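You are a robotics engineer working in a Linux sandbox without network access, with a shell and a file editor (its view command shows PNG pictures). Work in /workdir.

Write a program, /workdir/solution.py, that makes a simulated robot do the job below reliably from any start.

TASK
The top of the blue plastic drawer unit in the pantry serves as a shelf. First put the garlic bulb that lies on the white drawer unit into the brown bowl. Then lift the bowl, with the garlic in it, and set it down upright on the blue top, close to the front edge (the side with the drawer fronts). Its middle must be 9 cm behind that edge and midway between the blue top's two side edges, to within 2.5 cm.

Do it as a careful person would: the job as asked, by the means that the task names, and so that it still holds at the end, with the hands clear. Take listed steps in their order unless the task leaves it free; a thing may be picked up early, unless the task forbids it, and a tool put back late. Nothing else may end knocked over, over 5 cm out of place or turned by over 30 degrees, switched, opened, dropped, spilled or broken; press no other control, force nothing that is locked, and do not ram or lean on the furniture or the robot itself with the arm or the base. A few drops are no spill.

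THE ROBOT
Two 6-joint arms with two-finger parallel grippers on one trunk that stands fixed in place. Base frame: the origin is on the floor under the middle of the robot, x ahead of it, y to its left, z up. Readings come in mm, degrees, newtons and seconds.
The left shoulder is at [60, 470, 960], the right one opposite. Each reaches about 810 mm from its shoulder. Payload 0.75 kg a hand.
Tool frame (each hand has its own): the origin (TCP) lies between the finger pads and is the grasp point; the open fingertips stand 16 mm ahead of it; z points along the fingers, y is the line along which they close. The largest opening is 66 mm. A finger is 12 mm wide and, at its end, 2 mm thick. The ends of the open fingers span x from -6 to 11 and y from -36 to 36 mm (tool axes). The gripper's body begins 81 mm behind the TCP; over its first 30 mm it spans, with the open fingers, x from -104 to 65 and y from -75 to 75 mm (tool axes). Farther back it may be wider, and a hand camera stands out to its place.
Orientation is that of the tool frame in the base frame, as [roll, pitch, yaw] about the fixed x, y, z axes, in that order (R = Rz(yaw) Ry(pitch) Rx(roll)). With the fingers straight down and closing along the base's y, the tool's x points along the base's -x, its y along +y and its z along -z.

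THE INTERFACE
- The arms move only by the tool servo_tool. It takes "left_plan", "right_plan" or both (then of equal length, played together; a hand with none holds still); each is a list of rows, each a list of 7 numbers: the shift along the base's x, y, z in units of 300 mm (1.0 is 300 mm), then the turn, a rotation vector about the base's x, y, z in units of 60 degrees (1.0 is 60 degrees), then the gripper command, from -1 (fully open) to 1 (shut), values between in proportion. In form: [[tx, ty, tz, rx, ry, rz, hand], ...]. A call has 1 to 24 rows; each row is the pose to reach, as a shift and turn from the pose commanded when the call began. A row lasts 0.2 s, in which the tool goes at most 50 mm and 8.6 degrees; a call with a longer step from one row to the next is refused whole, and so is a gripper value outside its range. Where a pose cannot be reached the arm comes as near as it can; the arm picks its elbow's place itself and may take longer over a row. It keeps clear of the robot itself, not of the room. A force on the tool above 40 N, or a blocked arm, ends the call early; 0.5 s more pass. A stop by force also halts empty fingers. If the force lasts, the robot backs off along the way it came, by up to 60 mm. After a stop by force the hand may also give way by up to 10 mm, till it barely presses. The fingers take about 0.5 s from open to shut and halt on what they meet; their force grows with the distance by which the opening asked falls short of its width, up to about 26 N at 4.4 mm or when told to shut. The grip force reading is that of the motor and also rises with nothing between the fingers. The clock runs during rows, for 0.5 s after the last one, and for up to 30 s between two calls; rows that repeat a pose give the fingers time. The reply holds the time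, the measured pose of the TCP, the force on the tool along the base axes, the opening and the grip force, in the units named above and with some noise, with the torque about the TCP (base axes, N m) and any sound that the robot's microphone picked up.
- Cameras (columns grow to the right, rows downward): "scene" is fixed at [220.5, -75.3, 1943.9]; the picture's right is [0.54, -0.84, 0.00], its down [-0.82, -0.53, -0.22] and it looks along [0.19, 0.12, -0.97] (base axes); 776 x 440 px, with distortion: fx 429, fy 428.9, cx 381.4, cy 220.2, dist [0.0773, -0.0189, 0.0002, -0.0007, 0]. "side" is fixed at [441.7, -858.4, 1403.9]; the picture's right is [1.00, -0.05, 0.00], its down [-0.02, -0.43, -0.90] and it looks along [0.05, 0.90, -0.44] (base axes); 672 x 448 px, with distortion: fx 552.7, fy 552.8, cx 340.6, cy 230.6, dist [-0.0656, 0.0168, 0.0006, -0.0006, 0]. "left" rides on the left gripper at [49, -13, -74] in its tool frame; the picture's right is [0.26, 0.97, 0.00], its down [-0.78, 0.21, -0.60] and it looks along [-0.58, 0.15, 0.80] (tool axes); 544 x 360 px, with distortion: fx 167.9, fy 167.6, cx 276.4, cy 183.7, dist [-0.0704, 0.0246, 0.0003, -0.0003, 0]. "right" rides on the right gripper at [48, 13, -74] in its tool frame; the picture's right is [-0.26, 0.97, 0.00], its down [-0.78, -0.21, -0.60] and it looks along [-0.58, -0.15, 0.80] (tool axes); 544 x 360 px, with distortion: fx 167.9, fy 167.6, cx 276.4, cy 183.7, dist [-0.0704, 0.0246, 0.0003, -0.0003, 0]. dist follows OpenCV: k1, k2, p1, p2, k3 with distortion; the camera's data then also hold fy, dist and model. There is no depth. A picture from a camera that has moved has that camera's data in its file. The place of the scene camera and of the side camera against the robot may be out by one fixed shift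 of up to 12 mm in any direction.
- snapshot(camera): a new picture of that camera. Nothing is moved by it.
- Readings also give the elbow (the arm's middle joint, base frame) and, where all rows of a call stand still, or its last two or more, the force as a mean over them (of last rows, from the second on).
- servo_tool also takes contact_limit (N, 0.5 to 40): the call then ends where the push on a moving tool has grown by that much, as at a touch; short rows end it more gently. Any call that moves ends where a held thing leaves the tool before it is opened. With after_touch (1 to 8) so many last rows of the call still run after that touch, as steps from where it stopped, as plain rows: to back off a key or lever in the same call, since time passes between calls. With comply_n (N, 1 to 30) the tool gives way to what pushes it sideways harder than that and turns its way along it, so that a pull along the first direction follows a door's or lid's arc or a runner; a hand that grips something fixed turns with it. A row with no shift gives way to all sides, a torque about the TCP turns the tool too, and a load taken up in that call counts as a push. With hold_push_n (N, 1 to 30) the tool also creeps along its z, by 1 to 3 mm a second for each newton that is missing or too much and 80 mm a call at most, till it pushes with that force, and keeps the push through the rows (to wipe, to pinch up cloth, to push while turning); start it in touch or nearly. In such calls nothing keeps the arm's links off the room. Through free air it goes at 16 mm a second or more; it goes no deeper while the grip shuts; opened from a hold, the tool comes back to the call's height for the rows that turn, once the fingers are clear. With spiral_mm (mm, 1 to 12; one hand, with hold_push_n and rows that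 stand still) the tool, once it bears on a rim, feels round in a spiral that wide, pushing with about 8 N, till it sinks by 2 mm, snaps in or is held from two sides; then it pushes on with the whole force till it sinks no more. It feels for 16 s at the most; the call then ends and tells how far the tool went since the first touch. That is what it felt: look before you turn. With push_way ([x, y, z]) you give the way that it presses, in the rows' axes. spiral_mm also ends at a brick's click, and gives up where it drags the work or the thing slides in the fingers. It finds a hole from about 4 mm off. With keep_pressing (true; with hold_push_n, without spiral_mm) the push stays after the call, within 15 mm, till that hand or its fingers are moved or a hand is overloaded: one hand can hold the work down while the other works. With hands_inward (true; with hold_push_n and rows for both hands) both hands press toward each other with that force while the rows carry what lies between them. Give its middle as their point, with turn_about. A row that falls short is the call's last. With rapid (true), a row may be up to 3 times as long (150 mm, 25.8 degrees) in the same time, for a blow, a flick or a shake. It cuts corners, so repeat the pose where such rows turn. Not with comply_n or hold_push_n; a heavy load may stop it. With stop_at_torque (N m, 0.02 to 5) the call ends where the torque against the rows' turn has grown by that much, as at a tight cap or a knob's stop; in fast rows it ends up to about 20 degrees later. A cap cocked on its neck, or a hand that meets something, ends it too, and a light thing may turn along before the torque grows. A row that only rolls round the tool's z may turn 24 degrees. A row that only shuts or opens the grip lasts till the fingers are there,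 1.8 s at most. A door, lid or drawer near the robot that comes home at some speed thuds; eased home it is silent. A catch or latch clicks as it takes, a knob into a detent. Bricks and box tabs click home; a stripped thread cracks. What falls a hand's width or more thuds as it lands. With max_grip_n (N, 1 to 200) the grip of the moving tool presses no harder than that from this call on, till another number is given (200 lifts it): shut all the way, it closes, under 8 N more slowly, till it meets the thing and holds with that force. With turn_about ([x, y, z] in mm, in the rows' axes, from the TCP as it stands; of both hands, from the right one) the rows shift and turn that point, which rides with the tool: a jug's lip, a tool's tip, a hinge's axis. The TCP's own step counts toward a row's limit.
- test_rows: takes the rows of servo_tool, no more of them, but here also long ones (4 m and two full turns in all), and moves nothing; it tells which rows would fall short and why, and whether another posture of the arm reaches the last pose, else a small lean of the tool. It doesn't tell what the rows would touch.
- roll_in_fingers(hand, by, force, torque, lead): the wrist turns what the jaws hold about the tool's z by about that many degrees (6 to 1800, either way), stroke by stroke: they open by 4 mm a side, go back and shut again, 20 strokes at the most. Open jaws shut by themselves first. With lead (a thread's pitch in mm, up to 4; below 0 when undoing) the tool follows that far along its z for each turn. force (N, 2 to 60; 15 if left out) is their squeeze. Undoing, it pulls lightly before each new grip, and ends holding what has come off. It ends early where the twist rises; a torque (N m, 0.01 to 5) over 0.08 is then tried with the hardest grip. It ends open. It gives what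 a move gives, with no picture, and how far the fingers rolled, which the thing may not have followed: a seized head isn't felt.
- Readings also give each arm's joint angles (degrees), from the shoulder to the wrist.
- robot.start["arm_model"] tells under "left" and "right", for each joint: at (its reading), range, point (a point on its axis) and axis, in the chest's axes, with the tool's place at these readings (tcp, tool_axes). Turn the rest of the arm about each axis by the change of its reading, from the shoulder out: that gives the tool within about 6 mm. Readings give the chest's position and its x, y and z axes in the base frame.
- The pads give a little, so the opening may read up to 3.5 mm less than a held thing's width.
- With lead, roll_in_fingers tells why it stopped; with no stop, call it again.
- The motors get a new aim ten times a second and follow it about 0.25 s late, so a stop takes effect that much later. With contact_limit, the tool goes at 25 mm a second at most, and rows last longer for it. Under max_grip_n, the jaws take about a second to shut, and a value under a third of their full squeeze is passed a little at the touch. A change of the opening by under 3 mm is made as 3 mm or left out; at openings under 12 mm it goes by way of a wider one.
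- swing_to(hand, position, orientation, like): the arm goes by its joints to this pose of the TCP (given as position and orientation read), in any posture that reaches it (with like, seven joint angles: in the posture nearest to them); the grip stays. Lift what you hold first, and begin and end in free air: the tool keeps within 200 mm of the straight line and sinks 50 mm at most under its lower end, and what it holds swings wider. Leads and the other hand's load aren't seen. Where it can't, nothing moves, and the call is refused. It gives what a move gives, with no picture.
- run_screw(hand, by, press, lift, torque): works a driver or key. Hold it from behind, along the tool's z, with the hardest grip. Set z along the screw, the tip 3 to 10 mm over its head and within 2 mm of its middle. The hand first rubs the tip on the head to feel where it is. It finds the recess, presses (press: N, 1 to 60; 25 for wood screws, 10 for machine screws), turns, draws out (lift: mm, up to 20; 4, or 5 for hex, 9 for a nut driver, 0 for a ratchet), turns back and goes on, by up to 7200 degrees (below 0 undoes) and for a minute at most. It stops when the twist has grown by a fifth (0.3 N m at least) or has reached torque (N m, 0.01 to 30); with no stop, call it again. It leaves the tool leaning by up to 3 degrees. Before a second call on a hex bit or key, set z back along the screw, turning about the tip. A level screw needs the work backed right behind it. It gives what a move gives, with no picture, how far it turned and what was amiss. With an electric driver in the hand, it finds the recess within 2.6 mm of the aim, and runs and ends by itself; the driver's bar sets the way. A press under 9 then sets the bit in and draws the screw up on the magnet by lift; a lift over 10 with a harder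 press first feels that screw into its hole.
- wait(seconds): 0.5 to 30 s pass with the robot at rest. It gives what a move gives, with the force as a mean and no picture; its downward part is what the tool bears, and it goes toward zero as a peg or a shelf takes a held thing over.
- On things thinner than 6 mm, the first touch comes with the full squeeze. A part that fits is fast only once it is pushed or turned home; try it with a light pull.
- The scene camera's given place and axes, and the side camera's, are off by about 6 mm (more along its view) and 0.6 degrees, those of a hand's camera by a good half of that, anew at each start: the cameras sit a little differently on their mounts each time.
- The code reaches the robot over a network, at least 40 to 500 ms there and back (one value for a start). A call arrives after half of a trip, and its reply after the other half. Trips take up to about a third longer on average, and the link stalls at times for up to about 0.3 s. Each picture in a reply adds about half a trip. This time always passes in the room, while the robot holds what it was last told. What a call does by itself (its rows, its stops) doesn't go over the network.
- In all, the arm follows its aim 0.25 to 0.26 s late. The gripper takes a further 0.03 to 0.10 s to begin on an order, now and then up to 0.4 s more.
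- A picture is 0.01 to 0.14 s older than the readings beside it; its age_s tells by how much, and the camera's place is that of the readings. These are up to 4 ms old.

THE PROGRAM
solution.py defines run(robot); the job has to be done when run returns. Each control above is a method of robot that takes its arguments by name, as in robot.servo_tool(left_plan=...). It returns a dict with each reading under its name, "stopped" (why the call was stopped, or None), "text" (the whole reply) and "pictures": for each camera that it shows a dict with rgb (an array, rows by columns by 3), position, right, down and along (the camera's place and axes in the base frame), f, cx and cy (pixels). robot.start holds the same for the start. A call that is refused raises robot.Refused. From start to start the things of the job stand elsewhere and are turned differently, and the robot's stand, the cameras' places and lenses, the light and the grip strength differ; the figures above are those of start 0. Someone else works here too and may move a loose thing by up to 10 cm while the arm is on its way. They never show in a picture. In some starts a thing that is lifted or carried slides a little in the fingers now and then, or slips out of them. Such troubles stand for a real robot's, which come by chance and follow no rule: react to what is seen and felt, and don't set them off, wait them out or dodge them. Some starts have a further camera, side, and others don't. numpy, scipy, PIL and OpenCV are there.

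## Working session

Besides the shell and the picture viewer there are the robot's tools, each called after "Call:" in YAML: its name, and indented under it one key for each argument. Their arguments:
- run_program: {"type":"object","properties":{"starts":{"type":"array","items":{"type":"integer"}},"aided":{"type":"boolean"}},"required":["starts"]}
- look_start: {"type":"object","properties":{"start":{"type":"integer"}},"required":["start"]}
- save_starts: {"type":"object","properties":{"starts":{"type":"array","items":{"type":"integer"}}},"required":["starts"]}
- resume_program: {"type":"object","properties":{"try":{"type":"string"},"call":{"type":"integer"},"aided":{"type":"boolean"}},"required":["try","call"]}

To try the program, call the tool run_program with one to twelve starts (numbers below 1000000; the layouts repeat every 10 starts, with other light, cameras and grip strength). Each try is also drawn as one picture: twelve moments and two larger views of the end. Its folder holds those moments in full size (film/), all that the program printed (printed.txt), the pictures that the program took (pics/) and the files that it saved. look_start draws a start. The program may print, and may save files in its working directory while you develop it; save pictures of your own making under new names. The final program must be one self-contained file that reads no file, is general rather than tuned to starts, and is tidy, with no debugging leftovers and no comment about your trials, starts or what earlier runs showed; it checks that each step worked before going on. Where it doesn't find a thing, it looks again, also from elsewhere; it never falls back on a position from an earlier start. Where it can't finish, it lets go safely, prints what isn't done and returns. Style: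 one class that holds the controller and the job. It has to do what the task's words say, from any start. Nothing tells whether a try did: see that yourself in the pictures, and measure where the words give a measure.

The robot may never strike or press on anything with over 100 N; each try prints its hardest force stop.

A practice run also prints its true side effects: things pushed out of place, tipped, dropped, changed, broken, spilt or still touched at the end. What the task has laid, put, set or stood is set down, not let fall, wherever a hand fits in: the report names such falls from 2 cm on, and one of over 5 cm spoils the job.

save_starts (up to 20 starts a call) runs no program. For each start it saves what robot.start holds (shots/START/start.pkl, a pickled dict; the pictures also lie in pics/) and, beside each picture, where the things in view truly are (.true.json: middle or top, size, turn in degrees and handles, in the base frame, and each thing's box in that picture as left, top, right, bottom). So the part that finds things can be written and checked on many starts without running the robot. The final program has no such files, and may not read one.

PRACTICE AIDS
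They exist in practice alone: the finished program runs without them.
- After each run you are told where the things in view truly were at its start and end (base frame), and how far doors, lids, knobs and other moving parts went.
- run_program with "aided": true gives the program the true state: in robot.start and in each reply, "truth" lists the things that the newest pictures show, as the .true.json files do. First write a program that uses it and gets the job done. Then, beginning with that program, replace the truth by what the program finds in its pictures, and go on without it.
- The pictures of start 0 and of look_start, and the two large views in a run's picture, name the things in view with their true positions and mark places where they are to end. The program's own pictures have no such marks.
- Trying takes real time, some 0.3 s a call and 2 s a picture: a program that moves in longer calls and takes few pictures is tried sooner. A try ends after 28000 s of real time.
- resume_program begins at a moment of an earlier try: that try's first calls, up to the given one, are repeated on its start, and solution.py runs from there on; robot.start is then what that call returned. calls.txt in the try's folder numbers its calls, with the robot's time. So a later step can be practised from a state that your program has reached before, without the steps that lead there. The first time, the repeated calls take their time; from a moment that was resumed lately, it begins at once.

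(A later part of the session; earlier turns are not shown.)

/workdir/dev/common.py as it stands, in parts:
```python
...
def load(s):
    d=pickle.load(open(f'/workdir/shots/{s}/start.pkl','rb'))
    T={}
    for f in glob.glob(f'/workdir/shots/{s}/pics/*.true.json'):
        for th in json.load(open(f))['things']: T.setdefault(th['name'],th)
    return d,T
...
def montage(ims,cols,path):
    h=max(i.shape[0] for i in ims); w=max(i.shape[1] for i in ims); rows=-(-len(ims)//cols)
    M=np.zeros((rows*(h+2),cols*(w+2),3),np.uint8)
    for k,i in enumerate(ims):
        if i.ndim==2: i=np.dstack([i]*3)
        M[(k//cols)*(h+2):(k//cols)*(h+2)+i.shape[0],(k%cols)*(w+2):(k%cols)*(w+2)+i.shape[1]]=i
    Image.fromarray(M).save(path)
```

View /tmp/m_a.png

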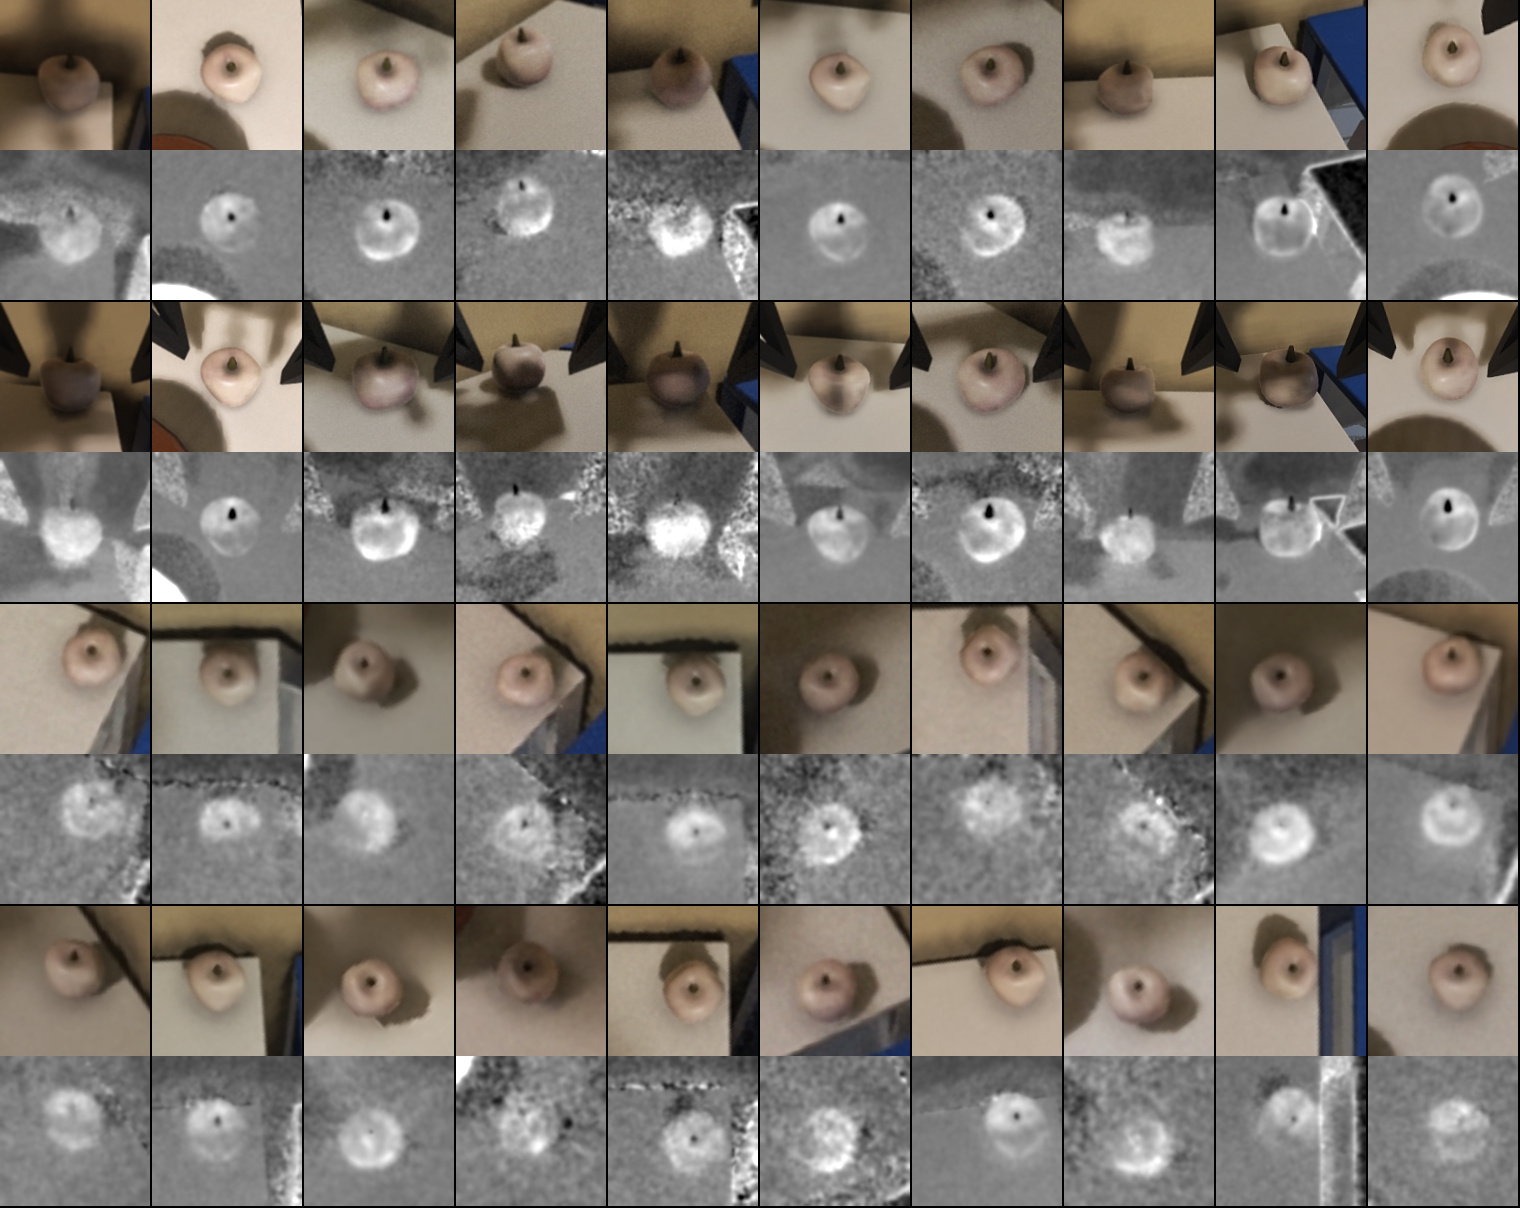

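```bash
cd /workdir; ls; ls dev runs; cat dev/aided1.py
```

```text
dev
pics
runs
shots
solution.py
start0
summ.py
dev:
aided1.py
common.py
fr.py
fr2.py
g1.py
hy.py
m1.py
m2.py
v1.py
v2.py
vis.py
vlog.py

runs:
002_start3
005_start2
005_start8
006_start20
006_start21
006_start23
006_start24
006_start25
006_start26
006_start27
006_start29
007_start24
import numpy as np, pickle
from scipy.spatial.transform import Rotation as Rot

UP = np.array([0., 0., 1.])
DOWN = np.diag([-1., 1., -1.])
def rz(a): return Rot.from_euler('z', a, degrees=True).as_matrix()
def ry(a): return Rot.from_euler('y', a, degrees=True).as_matrix()
def attitude(heading, lean, spin=0.):
    return rz(heading) @ ry(-lean) @ rz(spin) @ DOWN

def hand_points(opening):
    pts = []
    for side in (-1, 1):
        for z in (16, 0, -17, -34, -50, -70):
            back = min(16 - z, 66) / 66
            for x in (-5 - 25 * back, 5 + 25 * back):
                pts += [(x, side * opening / 2, z), (x, side * (opening / 2 + 2 + 23 * back), z)]
    pts += [(x, y, z) for x in (-32, 0, 32) for y in (-78, -39, 0, 39, 78) for z in (-72, -100)]
    pts += [(x, y, z) for x in (45, 66) for y in (-28, -13, 2) for z in (-68, -95)]
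    pts += [(x, y, z) for x, z in ((-104, -93), (-114, -120), (-65, -110)) for y in (-22, 0, 22)]
    pts += [(x, y, z) for x in (-35, 35) for y in (-35, 35) for z in (-140, -180, -225)]
    return np.array(pts, float)

class Job:
    def __init__(self, robot):
        self.robot = robot; self.state = robot.start; self.grip = {'left': -1., 'right': -1.}
        self.log = []; self.T = {}
        self.upd(robot.start)
        m = robot.start['arm_model']['left']
        pt = np.array(m['point'])
        self.shoulder = pt[1] + np.array(robot.start['chest position'])
        self.upper = np.linalg.norm(pt[3] - pt[1]); self.fore = np.linalg.norm(pt[5] - pt[3])
        self.tool = np.linalg.norm(np.array(m['tcp']) - pt[5])
    def upd(self, r):
        for t in r.get('truth', []): self.T[t['name']] = t
    def pose(self, hand='left'):
        return np.array(self.state[hand + '_position']), Rot.from_euler('xyz', self.state[hand + '_orientation'], degrees=True).as_matrix()
    def servo(self, hand, rows, **kw):
        self.state = self.robot.servo_tool(**{hand + '_plan': rows}, **kw); self.upd(self.state)
        self.log.append(dict(tag='servo', cam=None, hand=hand, rows=rows, state={k: v for k, v in self.state.items() if k.startswith('left') or k == 'clock'}, T=dict(self.T)))
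        if self.state['stopped']: print('STOP', self.state['stopped'])
        return self.state['stopped']
    def step(self, p, R, hand='left', pace=30., **kw):
        p0, R0 = self.pose(hand)
        d = np.array(p) - p0; w = np.degrees(Rot.from_matrix(R @ R0.T).as_rotvec())
        n = int(np.clip(np.ceil(max(np.linalg.norm(d) / pace, np.linalg.norm(w) / 6)), 1, 24))
        return self.servo(hand, [[*(d * k / n / 300), *(w * k / n / 60), self.grip[hand]] for k in range(1, n + 1)], **kw)
    def go(self, p, R, hand='left', tol=3., tries=3, **kw):
        for i in range(tries):
            if self.step(p, R, hand, **kw): return False
            p0, R0 = self.pose(hand)
            e = p0 - p; a = np.degrees(Rot.from_matrix(R @ R0.T).magnitude())
            print('   go', i, np.round(e, 1), round(a, 1), self.state[hand + '_joint angles'], self.state[hand + '_force'])
            if np.linalg.norm(e) < tol and a < 3: break
        return True
    def jaws(self, w, **kw):
        self.grip['left'] = 1 - w / 33
        self.servo('left', [[0, 0, 0, 0, 0, 0, self.grip['left']]] * 3, **kw)
        print('jaws', w, self.state['left_width'], self.state['left_grasp_force'])
    def snap(self, tag, cams=('left',)):
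        for c in cams:
            r = self.robot.snapshot(camera=c); self.upd(r)
            self.log.append(dict(tag=tag, cam=c, pic=r['pictures'][c], state={k: v for k, v in self.state.items() if k.startswith('left')}, T=dict(self.T)))
        print('SNAP', tag, self.pose()[0], self.state['left_width'], [(k[:7], self.T[k]['centre'], self.T[k]['tilt']) for k in ('garlic bulb', 'dessert bowl')])
    def lower(self, z_min, R, n=14):
        p0 = self.pose()[0]
        for i in range(n):
            p = self.pose()[0]
            if p[2] < z_min: break
            self.step([p0[0], p0[1], p[2] - 5], R)
            q = self.pose()[0]
            print('   lower', q, round(p[2] - q[2], 1), self.state['left_force'], self.state['left_width'], [(k[:7], self.T[k]['centre'], self.T[k]['tilt']) for k in ('garlic bulb', 'dessert bowl')])
            if p[2] - q[2] < 1.5 and i > 0 and last < 2.5: break
            last = p[2] - q[2]
    def strain(self, p, R):
        v = p - self.tool * R[:, 2] - self.shoulder
        d = np.linalg.norm(v)
        if d > self.upper + self.fore - 12: return None
        bend = np.arccos((d * d + self.fore ** 2 - self.upper ** 2) / (2 * d * self.fore))
        el = np.arcsin(v[2] / d) - bend
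        h = np.array([v[0], v[1], 0]) / np.hypot(v[0], v[1])
        u = h * np.cos(el) + UP * np.sin(el); dn = h * np.sin(el) - UP * np.cos(el)
        z = R[:, 2]
        return d, np.degrees(np.arccos(z @ u)), np.degrees(np.arctan2(z @ np.cross(u, dn), z @ dn))
    def clearance(self, P, bowl):
        h = P[:, 2] - self.z; r = np.hypot(*(P[:, :2] - bowl[:2]).T)
        cone = (r - (40 + 25 * h / 53)) * 0.9
        b = np.where(h > 53, np.hypot(np.maximum(r - 65, 0), h - 53), cone)
        return self.wall - P[:, 0], b, h
    def plan_garlic(self, g, bowl):
        pts = hand_points(66); best = None
        for lean in range(0, 61, 5):
            for heading in range(-90, 61, 10):
                R = attitude(heading, lean)
                s = self.strain(g, R)
                if s is None or s[1] < 15 or abs(s[2]) > 60: continue
                P = pts @ R.T + g
                c = 1e9
                for back in (0, 20, 45):
                    w, b, h = self.clearance(P - back * R[:, 2], bowl)
                    tip = pts[:, 2] > -20
                    c = min(c, w[~tip].min(), w[tip].min() + 12, b.min() + 5, h[~tip].min() + 8)
                score = min(c, 30) - 0.15 * lean - 0.05 * abs(s[2]) - 0.03 * abs(heading) - 0.2 * max(0, s[0] - 560)
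                if best is None or score > best[0]: best = (score, c, heading, lean, s)
        print('plan', best)
        return best[2], best[3]
    def run(self):
        top = np.array(self.T['party drawers top']['top']); self.z = top[2]; self.wall = top[0] + 195
        self.go([280, -470, 1160], DOWN, 'right', tol=30, pace=45)
        self.go([260, 400, 1130], DOWN, tol=30)
        self.snap('home', ('left', 'scene'))
        G = lambda: np.array(self.T['garlic bulb']['centre']); B = lambda: np.array(self.T['dessert bowl']['centre'])
        for _ in range(3):
            g = G(); hd, ln = self.plan_garlic(g, B()); R = attitude(hd, ln)
            self.go(g - 90 * R[:, 2] + 40 * UP, R, tol=5); self.snap('g_far', ('left', 'scene'))
            self.go(g - 60 * R[:, 2], R); self.snap('g_near')
            if np.linalg.norm(G() - g) < 5: break
        self.go(g - 35 * R[:, 2], R); self.snap('g_near2')
        self.go(g + 1 * UP, R, pace=12, tries=2); self.snap('g_at')
        self.jaws(0, max_grip_n=15); self.snap('g_held')
        self.go(g - 30 * R[:, 2] + 40 * UP, R, tol=10); self.snap('g_up')
        b = B(); az = np.degrees(np.arctan2(*(b - self.shoulder)[1::-1])); R = attitude(az, 10)
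        self.go([b[0], b[1], self.z + 95], R); self.snap('b_over', ('left', 'scene'))
        if np.linalg.norm(B() - b) > 5: b = B(); self.go([b[0], b[1], self.z + 95], R); self.snap('b_over')
        self.go([b[0], b[1], self.z + 55], R); self.snap('b_over2')
        self.step([b[0], b[1], self.z + 42], R); self.lower(self.z + 10, R); self.snap('b_in')
        self.jaws(60); self.snap('b_rel')
        self.go([b[0], b[1], self.z + 130], R, tol=10); self.snap('b_out', ('left', 'scene'))
        self.jaws(36, max_grip_n=200)
        b = B(); az = np.degrees(np.arctan2(*(b - self.shoulder)[1::-1])); R = attitude(az, 25, -90)
        def rim(c, az, up=0): return np.array([c[0], c[1], self.z + 43 + up]) - 59 * rz(az)[:, 0]
        self.go(rim(b, az) - 80 * R[:, 2], R); self.snap('r_far', ('left', 'scene'))
        b = B()
        self.go(rim(b, az) - 45 * R[:, 2], R); self.snap('r_near')
        self.go(rim(b, az), R, pace=12, tries=2); self.snap('r_at')
        self.jaws(0); self.snap('r_held')
        self.go(rim(b, az, 30), R, pace=10, tol=4); self.snap('r_up')
        goal = top + [-107, 0, 0]; az2 = np.degrees(np.arctan2(*(goal - self.shoulder)[1::-1])); R2 = attitude(az2, 25, -90)
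        self.go(rim((b + goal) / 2, (az + az2) / 2, 30), attitude((az + az2) / 2, 25, -90), pace=20, tol=10); self.snap('r_mid')
        self.go(rim(goal, az2, 30), R2, pace=20, tol=3); self.snap('r_over', ('left', 'scene'))
        self.go(rim(goal, az2, 14), R2, tries=2, tol=5); self.lower(self.z + 25, R2); self.snap('r_down')
        self.jaws(24); self.snap('r_rel')
        self.go(self.pose()[0] - 70 * R2[:, 2], R2, pace=15, tol=10); self.snap('r_out')
        self.go([260, 400, 1130], DOWN, tol=30); self.snap('end', ('scene',))
def run(robot):
    j = Job(robot)
    try: j.run()
    finally: pickle.dump(j.log, open('log.pkl', 'wb'))
```

```bash
cd /workdir; cat dev/common.py; echo ------; cat dev/vis.py; echo ------; cat dev/m1.py; echo ------; cat dev/m2.py; echo -----; cat dev/g1.py; echo -----; cat dev/fr.py; echo ----; cat dev/hy.py; echo ----; cat dev/vlog.py
```

```text
import pickle, json, numpy as np, cv2, glob, os
from PIL import Image
def load(s):
    d=pickle.load(open(f'/workdir/shots/{s}/start.pkl','rb'))
    T={}
    for f in glob.glob(f'/workdir/shots/{s}/pics/*.true.json'):
        for th in json.load(open(f))['things']: T.setdefault(th['name'],th)
    return d,T
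def loadpic(path):
    p=json.load(open(path[:-4]+'.json')); p['rgb']=np.array(Image.open(path).convert('RGB')); return p
def project(p,X):
    R=np.array([p['right'],p['down'],p['along']]); c=(np.asarray(X,float)-np.array(p['position']))@R.T
    x=c[...,0]/c[...,2]; y=c[...,1]/c[...,2]; k1,k2,p1,p2,k3=p['dist']; r2=x*x+y*y
    g=1+k1*r2+k2*r2**2+k3*r2**3
    return np.stack([p['f']*(x*g+2*p1*x*y+p2*(r2+2*x*x))+p['cx'],p['fy']*(y*g+p1*(r2+2*y*y)+2*p2*x*y)+p['cy']],-1)
def plan(p,z,x0=200,x1=850,y0=-400,y1=650,res=1.5):
    xs=np.arange(x1,x0,-res); ys=np.arange(y1,y0,-res)
    X=np.stack(list(np.meshgrid(xs,ys,indexing='ij'))+[np.full((len(xs),len(ys)),z)],-1)
    uv=project(p,X).astype(np.float32)
    return cv2.remap(p['rgb'],uv[...,0],uv[...,1],cv2.INTER_LINEAR),xs,ys
def montage(ims,cols,path):
    h=max(i.shape[0] for i in ims); w=max(i.shape[1] for i in ims); rows=-(-len(ims)//cols)
    M=np.zeros((rows*(h+2),cols*(w+2),3),np.uint8)
    for k,i in enumerate(ims):
        if i.ndim==2: i=np.dstack([i]*3)
        M[(k//cols)*(h+2):(k//cols)*(h+2)+i.shape[0],(k%cols)*(w+2):(k%cols)*(w+2)+i.shape[1]]=i
    Image.fromarray(M).save(path)
------
import numpy as np, cv2
from scipy.spatial.transform import Rotation
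UP=np.array([0.,0.,1.])
def turn(v): return cv2.Rodrigues(np.radians(np.asarray(v,float)))[0]
def axes(cam): return np.array([cam['right'],cam['down'],cam['along']],float)
def project(cam,X):
    c=(np.asarray(X,float)-cam['position'])@axes(cam).T
    depth=np.maximum(c[...,2],1e-3)
    x,y=np.clip(c[...,0]/depth,-3,3),np.clip(c[...,1]/depth,-3,3)
    k1,k2,p1,p2,k3=cam.get('dist',np.zeros(5)); r2=x*x+y*y
    g=1+r2*(k1+r2*(k2+r2*k3))
    return np.stack([cam['f']*(x*g+2*p1*x*y+p2*(r2+2*x*x))+cam['cx'],cam.get('fy',cam['f'])*(y*g+p1*(r2+2*y*y)+2*p2*x*y)+cam['cy']],-1)
def moved(cam,shift,tilt,about):
    R=turn(tilt); c=dict(cam); c['position']=about+shift+R@(cam['position']-about)
    c['right'],c['down'],c['along']=axes(cam)@R.T
    return c
def sample(img,uv):
    uv=uv.astype(np.float32)
    return cv2.remap(img,uv[...,0],uv[...,1],cv2.INTER_LINEAR,borderMode=cv2.BORDER_REPLICATE)
def features(rgb):
    f=cv2.GaussianBlur(rgb.astype(np.float32),(0,0),0.8); L=np.log(f+6)
    return dict(rgb=f,blue=np.clip(L[...,2]-L[...,0],0.1,0.8)/0.7,brown=np.clip(L[...,0]-L[...,1],0.2,0.55)/0.35,white=np.log(f.min(2)+20)/0.7)
def square(c,yaw,z,half,n=24):
    t=np.linspace(-1,1,n+2)[1:-1]*half; P=[];N=[]
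    for k in range(4):
        a=np.radians(yaw+90*k); o=np.array([np.cos(a),np.sin(a),0]); s=np.array([-o[1],o[0],0])
        P.append(np.r_[c[:2],z]+half*o+t[:,None]*s); N.append(np.tile(s,(n,1)))
    return np.vstack(P),np.vstack(N)
def circle(c,z,r,n=60):
    a=np.arange(n)*2*np.pi/n; o=np.stack([np.cos(a),np.sin(a),0*a],1)
    return np.r_[c[:2],z]+r*o,np.cross(UP,o)
def outline(cam,P,Tn):
    u=project(cam,P); t=project(cam,P+Tn)-u; t/=np.linalg.norm(t,axis=1,keepdims=True)+1e-9
    return u,np.stack([-t[:,1],t[:,0]],1)
def seek(F,kind,u,n,reach,free):
    t=np.arange(-reach-3,reach+3.01,.5); pts=u[:,None]+t[None,:,None]*n[:,None]
    f=sample(F[kind],pts); c=sample(F['rgb'],pts)
    drop=f[:,:-12]-f[:,12:]
    sharp=np.linalg.norm(c[:,4:-8]-c[:,8:-4],axis=2)
    ok=sample(free,pts); ok=np.minimum(ok[:,:-12],ok[:,12:])>.99
    score=np.clip(drop,0,.8)*np.sqrt(sharp)*ok*(1-.3*(t[6:-6]/reach)**2)
    k=score.argmax(1); i=np.arange(len(u))
    w=np.clip(k[:,None]+np.arange(-3,4),0,score.shape[1]-1); s=sharp[i[:,None],w]**4+1e-9
    off=(t[6:-6][w]*s).sum(1)/s.sum(1)
    return off,(drop[i,k]>.3)&(score[i,k]>0),ok[:,ok.shape[1]//2]
def fit(F,free,model,sigma,reaches):
    """model(x)-> list of (kind,u,n)"""
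    sigma=np.array(sigma,float); x=np.zeros(len(sigma))
    for reach in reaches:
        parts=model(x); found=[seek(F,k,u,n,reach,free) for k,u,n in parts]
        n=np.vstack([p[2] for p in parts]); u=np.vstack([p[1] for p in parts])
        off,good,vis=(np.concatenate(v) for v in zip(*found))
        J=np.stack([((np.vstack([p[1] for p in model(x+d)])-u)*n).sum(1)/.05 for d in np.diag(sigma*.05)],1)
        J[~good]=0; d=np.zeros(len(x))
        for scale in (reach/2,reach/3,reach/5,reach/5):
            scale=max(scale,.7); r=off-J@d; w=good/(1+(r/scale)**2)**2/(4*scale**2)
            H=J.T@(J*w[:,None])+np.eye(len(x)); d=np.linalg.solve(H,J.T@(w*off)-x/sigma)
        x=x+d*sigma
    hit=good&(abs(off-J@d)<1.5)
    return x,hit,vis,u+n*off[:,None],np.sqrt(np.diag(np.linalg.inv(H)))*sigma
def finger_free(cam,p,R,width):
    h,w=cam['rgb'].shape[:2]; m=np.ones((h,w),np.float32); m[[0,1,-2,-1]]=0; m[:,[0,1,-2,-1]]=0
    if p is None: return m
    for s in(-1,1):
        for za,zb in ((18,-15),(-15,-40),(-40,-62)):
            P=[(x*(5+27*(16-z)/66),s*(width/2-1+t*(4+25*(16-z)/66)),z) for z in(za,zb) for x in(-1,1) for t in(0,1)]
            cv2.fillConvexPoly(m,cv2.convexHull(np.clip(project(cam,np.array(P)@R.T+p),-3000,3000).astype(np.int32)),0)
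    return cv2.erode(m,np.ones((9,9)))
------
from common import load, montage
from vis import *
np.set_printoptions(precision=1,suppress=True,linewidth=200)
res=[]
for s in range(60):
    d,T=load(s); cam=d['pictures']['scene']; F=features(cam['rgb']); free=finger_free(cam,None,None,0)
    top=np.array(T['party drawers top']['top']); b=np.array(T['dessert bowl']['centre'])
    def model(x):
        c=moved(cam,x[:3],x[3:6],cam['position'])
        out=[]
        for kind,cen,hx,hy in (('blue',top,x[6],x[7]),('white',top+[x[8],420+x[9],0],x[10],x[11])):
            P,N=square(np.zeros(2),0,880,195); P[:,0]*=1+hx/195; P[:,1]*=1+hy/195; P[:,:2]+=cen[:2]
            out.append((kind,*outline(c,P,N)))
        out.append(('brown',*outline(c,*circle(b[:2]+x[13:15],933,65+x[12]))))
        return out
    x,hit,vis,pts,sd=fit(F,free,model,[15,15,.1,.6,.6,.6]+[5]*9,[16,10,6,4,3,3])
    c=moved(cam,x[:3],x[3:6],cam['position'])
    e=(project(c,top)-project(cam,top))*(cam['position'][2]-880)/cam['f']
    res.append(np.r_[x[6:],hit.sum()/vis.sum()*100,e])
res=np.array(res); print('bluehx hy | white dx dy hx hy | bowl r dx dy | hit'); print(np.median(res,0)); print(res.std(0)); print(res.min(0)); print(res.max(0))
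------
from common import load, montage, pickle
from vis import *
import sys
np.set_printoptions(precision=1,suppress=True,linewidth=200)
ims=[]
for run in sys.argv[1:]:
    L=pickle.load(open(f'/workdir/runs/{run}/log.pkl','rb')); print(run)
    for e in L:
        if e['cam']!='left' or e['tag'] not in('home','g_far','g_near','b_over','b_out','r_far','r_near','r_out'): continue
        cam=e['pic']; st=e['state']; T=e['T']; p=np.array(st['left_position']); R=Rotation.from_euler('xyz',st['left_orientation'],degrees=True).as_matrix()
        F=features(cam['rgb']); free=finger_free(cam,p,R,st['left_width'])
        top=np.array(T['party drawers top']['top']); b=np.array(T['dessert bowl']['centre'])
        def model(x):
            c=moved(cam,x[:3],x[3:6],p)
            return [('blue',*outline(c,*square(top,0,880,195))),('white',*outline(c,*square(top+[0,420,0],0,880,195))),('brown',*outline(c,*circle(b,933,66)))]
        x,hit,vis,pts,sd=fit(F,free,model,[8,8,8,4,4,4],[28,20,14,9,6,4,3])
        print(f"  {e['tag']:7}",x[:3],x[3:],'tool',R.T@x[3:],hit.sum(),vis.sum(),sd)
        if e['tag'] in ('g_far','b_over','r_far') and len(ims)<9:
            im=cam['rgb'].copy(); im[free<1]=im[free<1]//2+40
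            for k,u,n in model(x):
                for a in u: cv2.circle(im,tuple(map(int,np.clip(a,-99,999))),1,(255,0,0),-1)
            for a in pts[hit]: cv2.circle(im,tuple(map(int,a)),1,(0,255,0),-1)
            ims.append(im)
montage(ims,3,'/tmp/m_a.png')
-----
from common import load, montage, pickle
from vis import *
def patch(cam,c,half=60,res=1.):
    d=c-cam['position']; d/=np.linalg.norm(d); r=np.cross(d,UP) if abs(d[2])<.97 else np.cross(d,[1,0,0]); r/=np.linalg.norm(r); dn=np.cross(d,r)
    t=np.arange(-half,half,res); P=c+t[None,:,None]*r+t[:,None,None]*dn
    return sample(cam['rgb'].astype(np.float32),project(cam,P))
def show(f):
    g=cv2.GaussianBlur(f,(0,0),1.5); L=np.log(g+6)
    m=L[...,0]+L[...,2]-2*L[...,1]; m2=L[...,0]-L[...,1]-.4*(L[...,0]-L[...,2])
    v=lambda a,s:np.dstack([np.clip(128+(a-np.median(a))*s,0,255).astype(np.uint8)]*3)
    return np.vstack([np.clip(f,0,255).astype(np.uint8),v(m2,1500)])
ims=[]
if __name__=='__main__':
  for tag in ('g_far','g_near2'):
    for run in ['005_start8','005_start2']+[f'006_start{s}' for s in (20,21,23,24,25,26,27,29)]:
        for e in pickle.load(open(f'/workdir/runs/{run}/log.pkl','rb')):
            if e['cam']=='left' and e['tag']==tag: ims.append(show(patch(e['pic'],np.array(e['T']['garlic bulb']['centre']),res=.8)))
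  for s in (3,8,12,13,18,29,33,38,39,43,46,48,49,52,53,57,58,59,37,24):
    d,T=load(s); ims.append(show(patch(d['pictures']['scene'],np.array(T['garlic bulb']['centre']),res=.8)))
  montage(ims,10,'/tmp/m_a.png')
-----
from common import *
from scipy.spatial.transform import Rotation as Ro
import sys
J6=[0,1,3,4,5,6]
def model(m):
    return np.radians(np.array(m['at'])[J6]), np.array(m['point'])[J6]+[0,0,960], np.array(m['axis'])[J6], np.array(m['tcp'])+[0,0,960], np.array(m['tool_axes']).T
def fk(M,q):
    at,pt,ax,tcp,R0=M; R=np.eye(3); t=np.zeros(3); P=[];A=[]
    for i in range(6):
        P.append(R@pt[i]+t); A.append(R@ax[i])
        Ri=Ro.from_rotvec(ax[i]*(q[i]-at[i])).as_matrix(); t=t+R@(pt[i]-Ri@pt[i]); R=R@Ri
    p=R@tcp+t
    return p,R@R0,np.array([np.r_[np.cross(a,p-c),a] for a,c in zip(A,P)]).T
out=[]
for s in (20,21,23,24,25,26,27,29):
    d,T=load(s); M=model(d['arm_model']['left'])
    L=pickle.load(open(f'/workdir/runs/006_start{s}/log.pkl','rb'))
    pose=lambda st:(np.array(st['left_position']),Ro.from_euler('xyz',st['left_orientation'],degrees=True).as_matrix())
    cp,cR=pose(d); qp=np.array(d['left_joint angles'])[J6]
    for e in L:
        if e['tag']!='servo' or e['hand']!='left': continue
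        r=np.array(e['rows'][-1]); cp=cp+r[:3]*300; cR=Ro.from_rotvec(r[3:6]*60,degrees=True).as_matrix()@cR
        p,R=pose(e['state']); q=np.array(e['state']['left_joint angles'])[J6]
        fp,fR,J=fk(M,np.radians(q))
        err=np.degrees(np.linalg.solve(J,np.r_[cp-p,Ro.from_matrix(cR@R.T).as_rotvec()]))
        out.append(np.r_[s,q-qp,err,q,np.linalg.norm(fp-p),p]); qp=q
o=np.array(out); np.save('/tmp/fr.npy',o)
print('fk err',o[:,19].mean(),o[:,19].max())
np.set_printoptions(precision=2,suppress=True,linewidth=200)
for s in np.unique(o[:,0]):
    k=o[o[:,0]==s]
    print(int(s),'pos',np.array([np.median(k[k[:,1+j]>.5,7+j]) for j in range(6)]),'neg',np.array([np.median(k[k[:,1+j]<-.5,7+j]) for j in range(6)]))
for j in range(6): print(j,[ (round(o[m,7+j].mean(),2),round(o[m,7+j].std(),2)) for m in (o[:,1+j]>.5,o[:,1+j]<-.5)])
k=o[o[:,0]==24]
for r in k[:0]: print(r[1:7],r[7:13])
im=np.full((600,1500,3),255,np.uint8)
for j in range(6):
    ox,oy=(j%3)*500+250,(j//3)*300+150
    cv2.line(im,(ox-240,oy),(ox+240,oy),(0,0,0)); cv2.line(im,(ox,oy-140),(ox,oy+140),(0,0,0))
    for v in (-2,-1,1,2): cv2.line(im,(ox-240,oy-50*v),(ox+240,oy-50*v),(220,220,220))
    for r in o: cv2.circle(im,(int(ox+50*np.arcsinh(r[1+j]*2)),int(oy-50*r[7+j])),2,(255,0,0) if r[20]>480 or r[21]<50 else (0,0,255),-1)
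Image.fromarray(im).save('/tmp/m_a.png')
----
from common import *
import sys
o=np.load(f'/workdir/runs/{sys.argv[1]}/hy.npy'); n=len(o)//2
im=np.full((900,1400,3),255,np.uint8)
for b in range(2):
    k=o[b*n:(b+1)*n]; c=np.cumsum(k[:,:3],0); m=k[:,3:6]-k[0,3:6]; q=k[:,6:13]-k[0,6:13]
    def pl(y,oy,s,col):
        pts=np.stack([b*700+20+np.arange(n)*11.5,oy-y*s],1).astype(np.int32); cv2.polylines(im,[pts],False,col,1)
        for p in pts: cv2.circle(im,tuple(map(int,p)),2,col,-1)
    for v in range(-50,21,10): cv2.line(im,(0,120-6*v),(1400,120-6*v),(220,220,220))
    for v in range(-6,7): cv2.line(im,(0,680-30*v),(1400,680-30*v),(220,220,220))
    for a,col in enumerate([(255,0,0),(0,160,0),(0,0,255)]):
        pl(c[:,a],120,6,(150,150,150)); pl(m[:,a],120,6,col)
    for a,col in zip((0,1,3,4,5,6),[(255,0,0),(0,160,0),(0,0,255),(200,150,0),(200,0,200),(0,180,200)]): pl(q[:,a],680,30,col)
Image.fromarray(im).save('/tmp/m_a.png')
----
from common import *
import sys
L=pickle.load(open(f'/workdir/runs/{sys.argv[1]}/log.pkl','rb'))
cam=sys.argv[2]; tags=sys.argv[3].split(',') if len(sys.argv)>3 else None
ims=[]
for e in L:
    if e['cam']==cam and (tags is None or e['tag'] in tags):
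        im=e['pic']['rgb'].copy(); cv2.putText(im,e['tag'],(3,15),0,.5,(255,255,0)); ims.append(im)
montage(ims,3 if cam=='left' else 2,'/tmp/m_a.png')
```

```bash
cd /workdir/dev; python vlog.py 006_start24 left home,g_far,g_near2,g_held,b_over,b_in,b_out,r_far,r_near,r_held,r_over,r_out; cp /tmp/m_a.png /tmp/m_b.png; python - <<'E'
from common import *
ims=[]
for s in (0,3,8,16,27,39):
    d,T=load(s); ims.append(d['pictures']['scene']['rgb'])
montage(ims,2,'/tmp/m_a.png')
E
```

```text
(no output)
```

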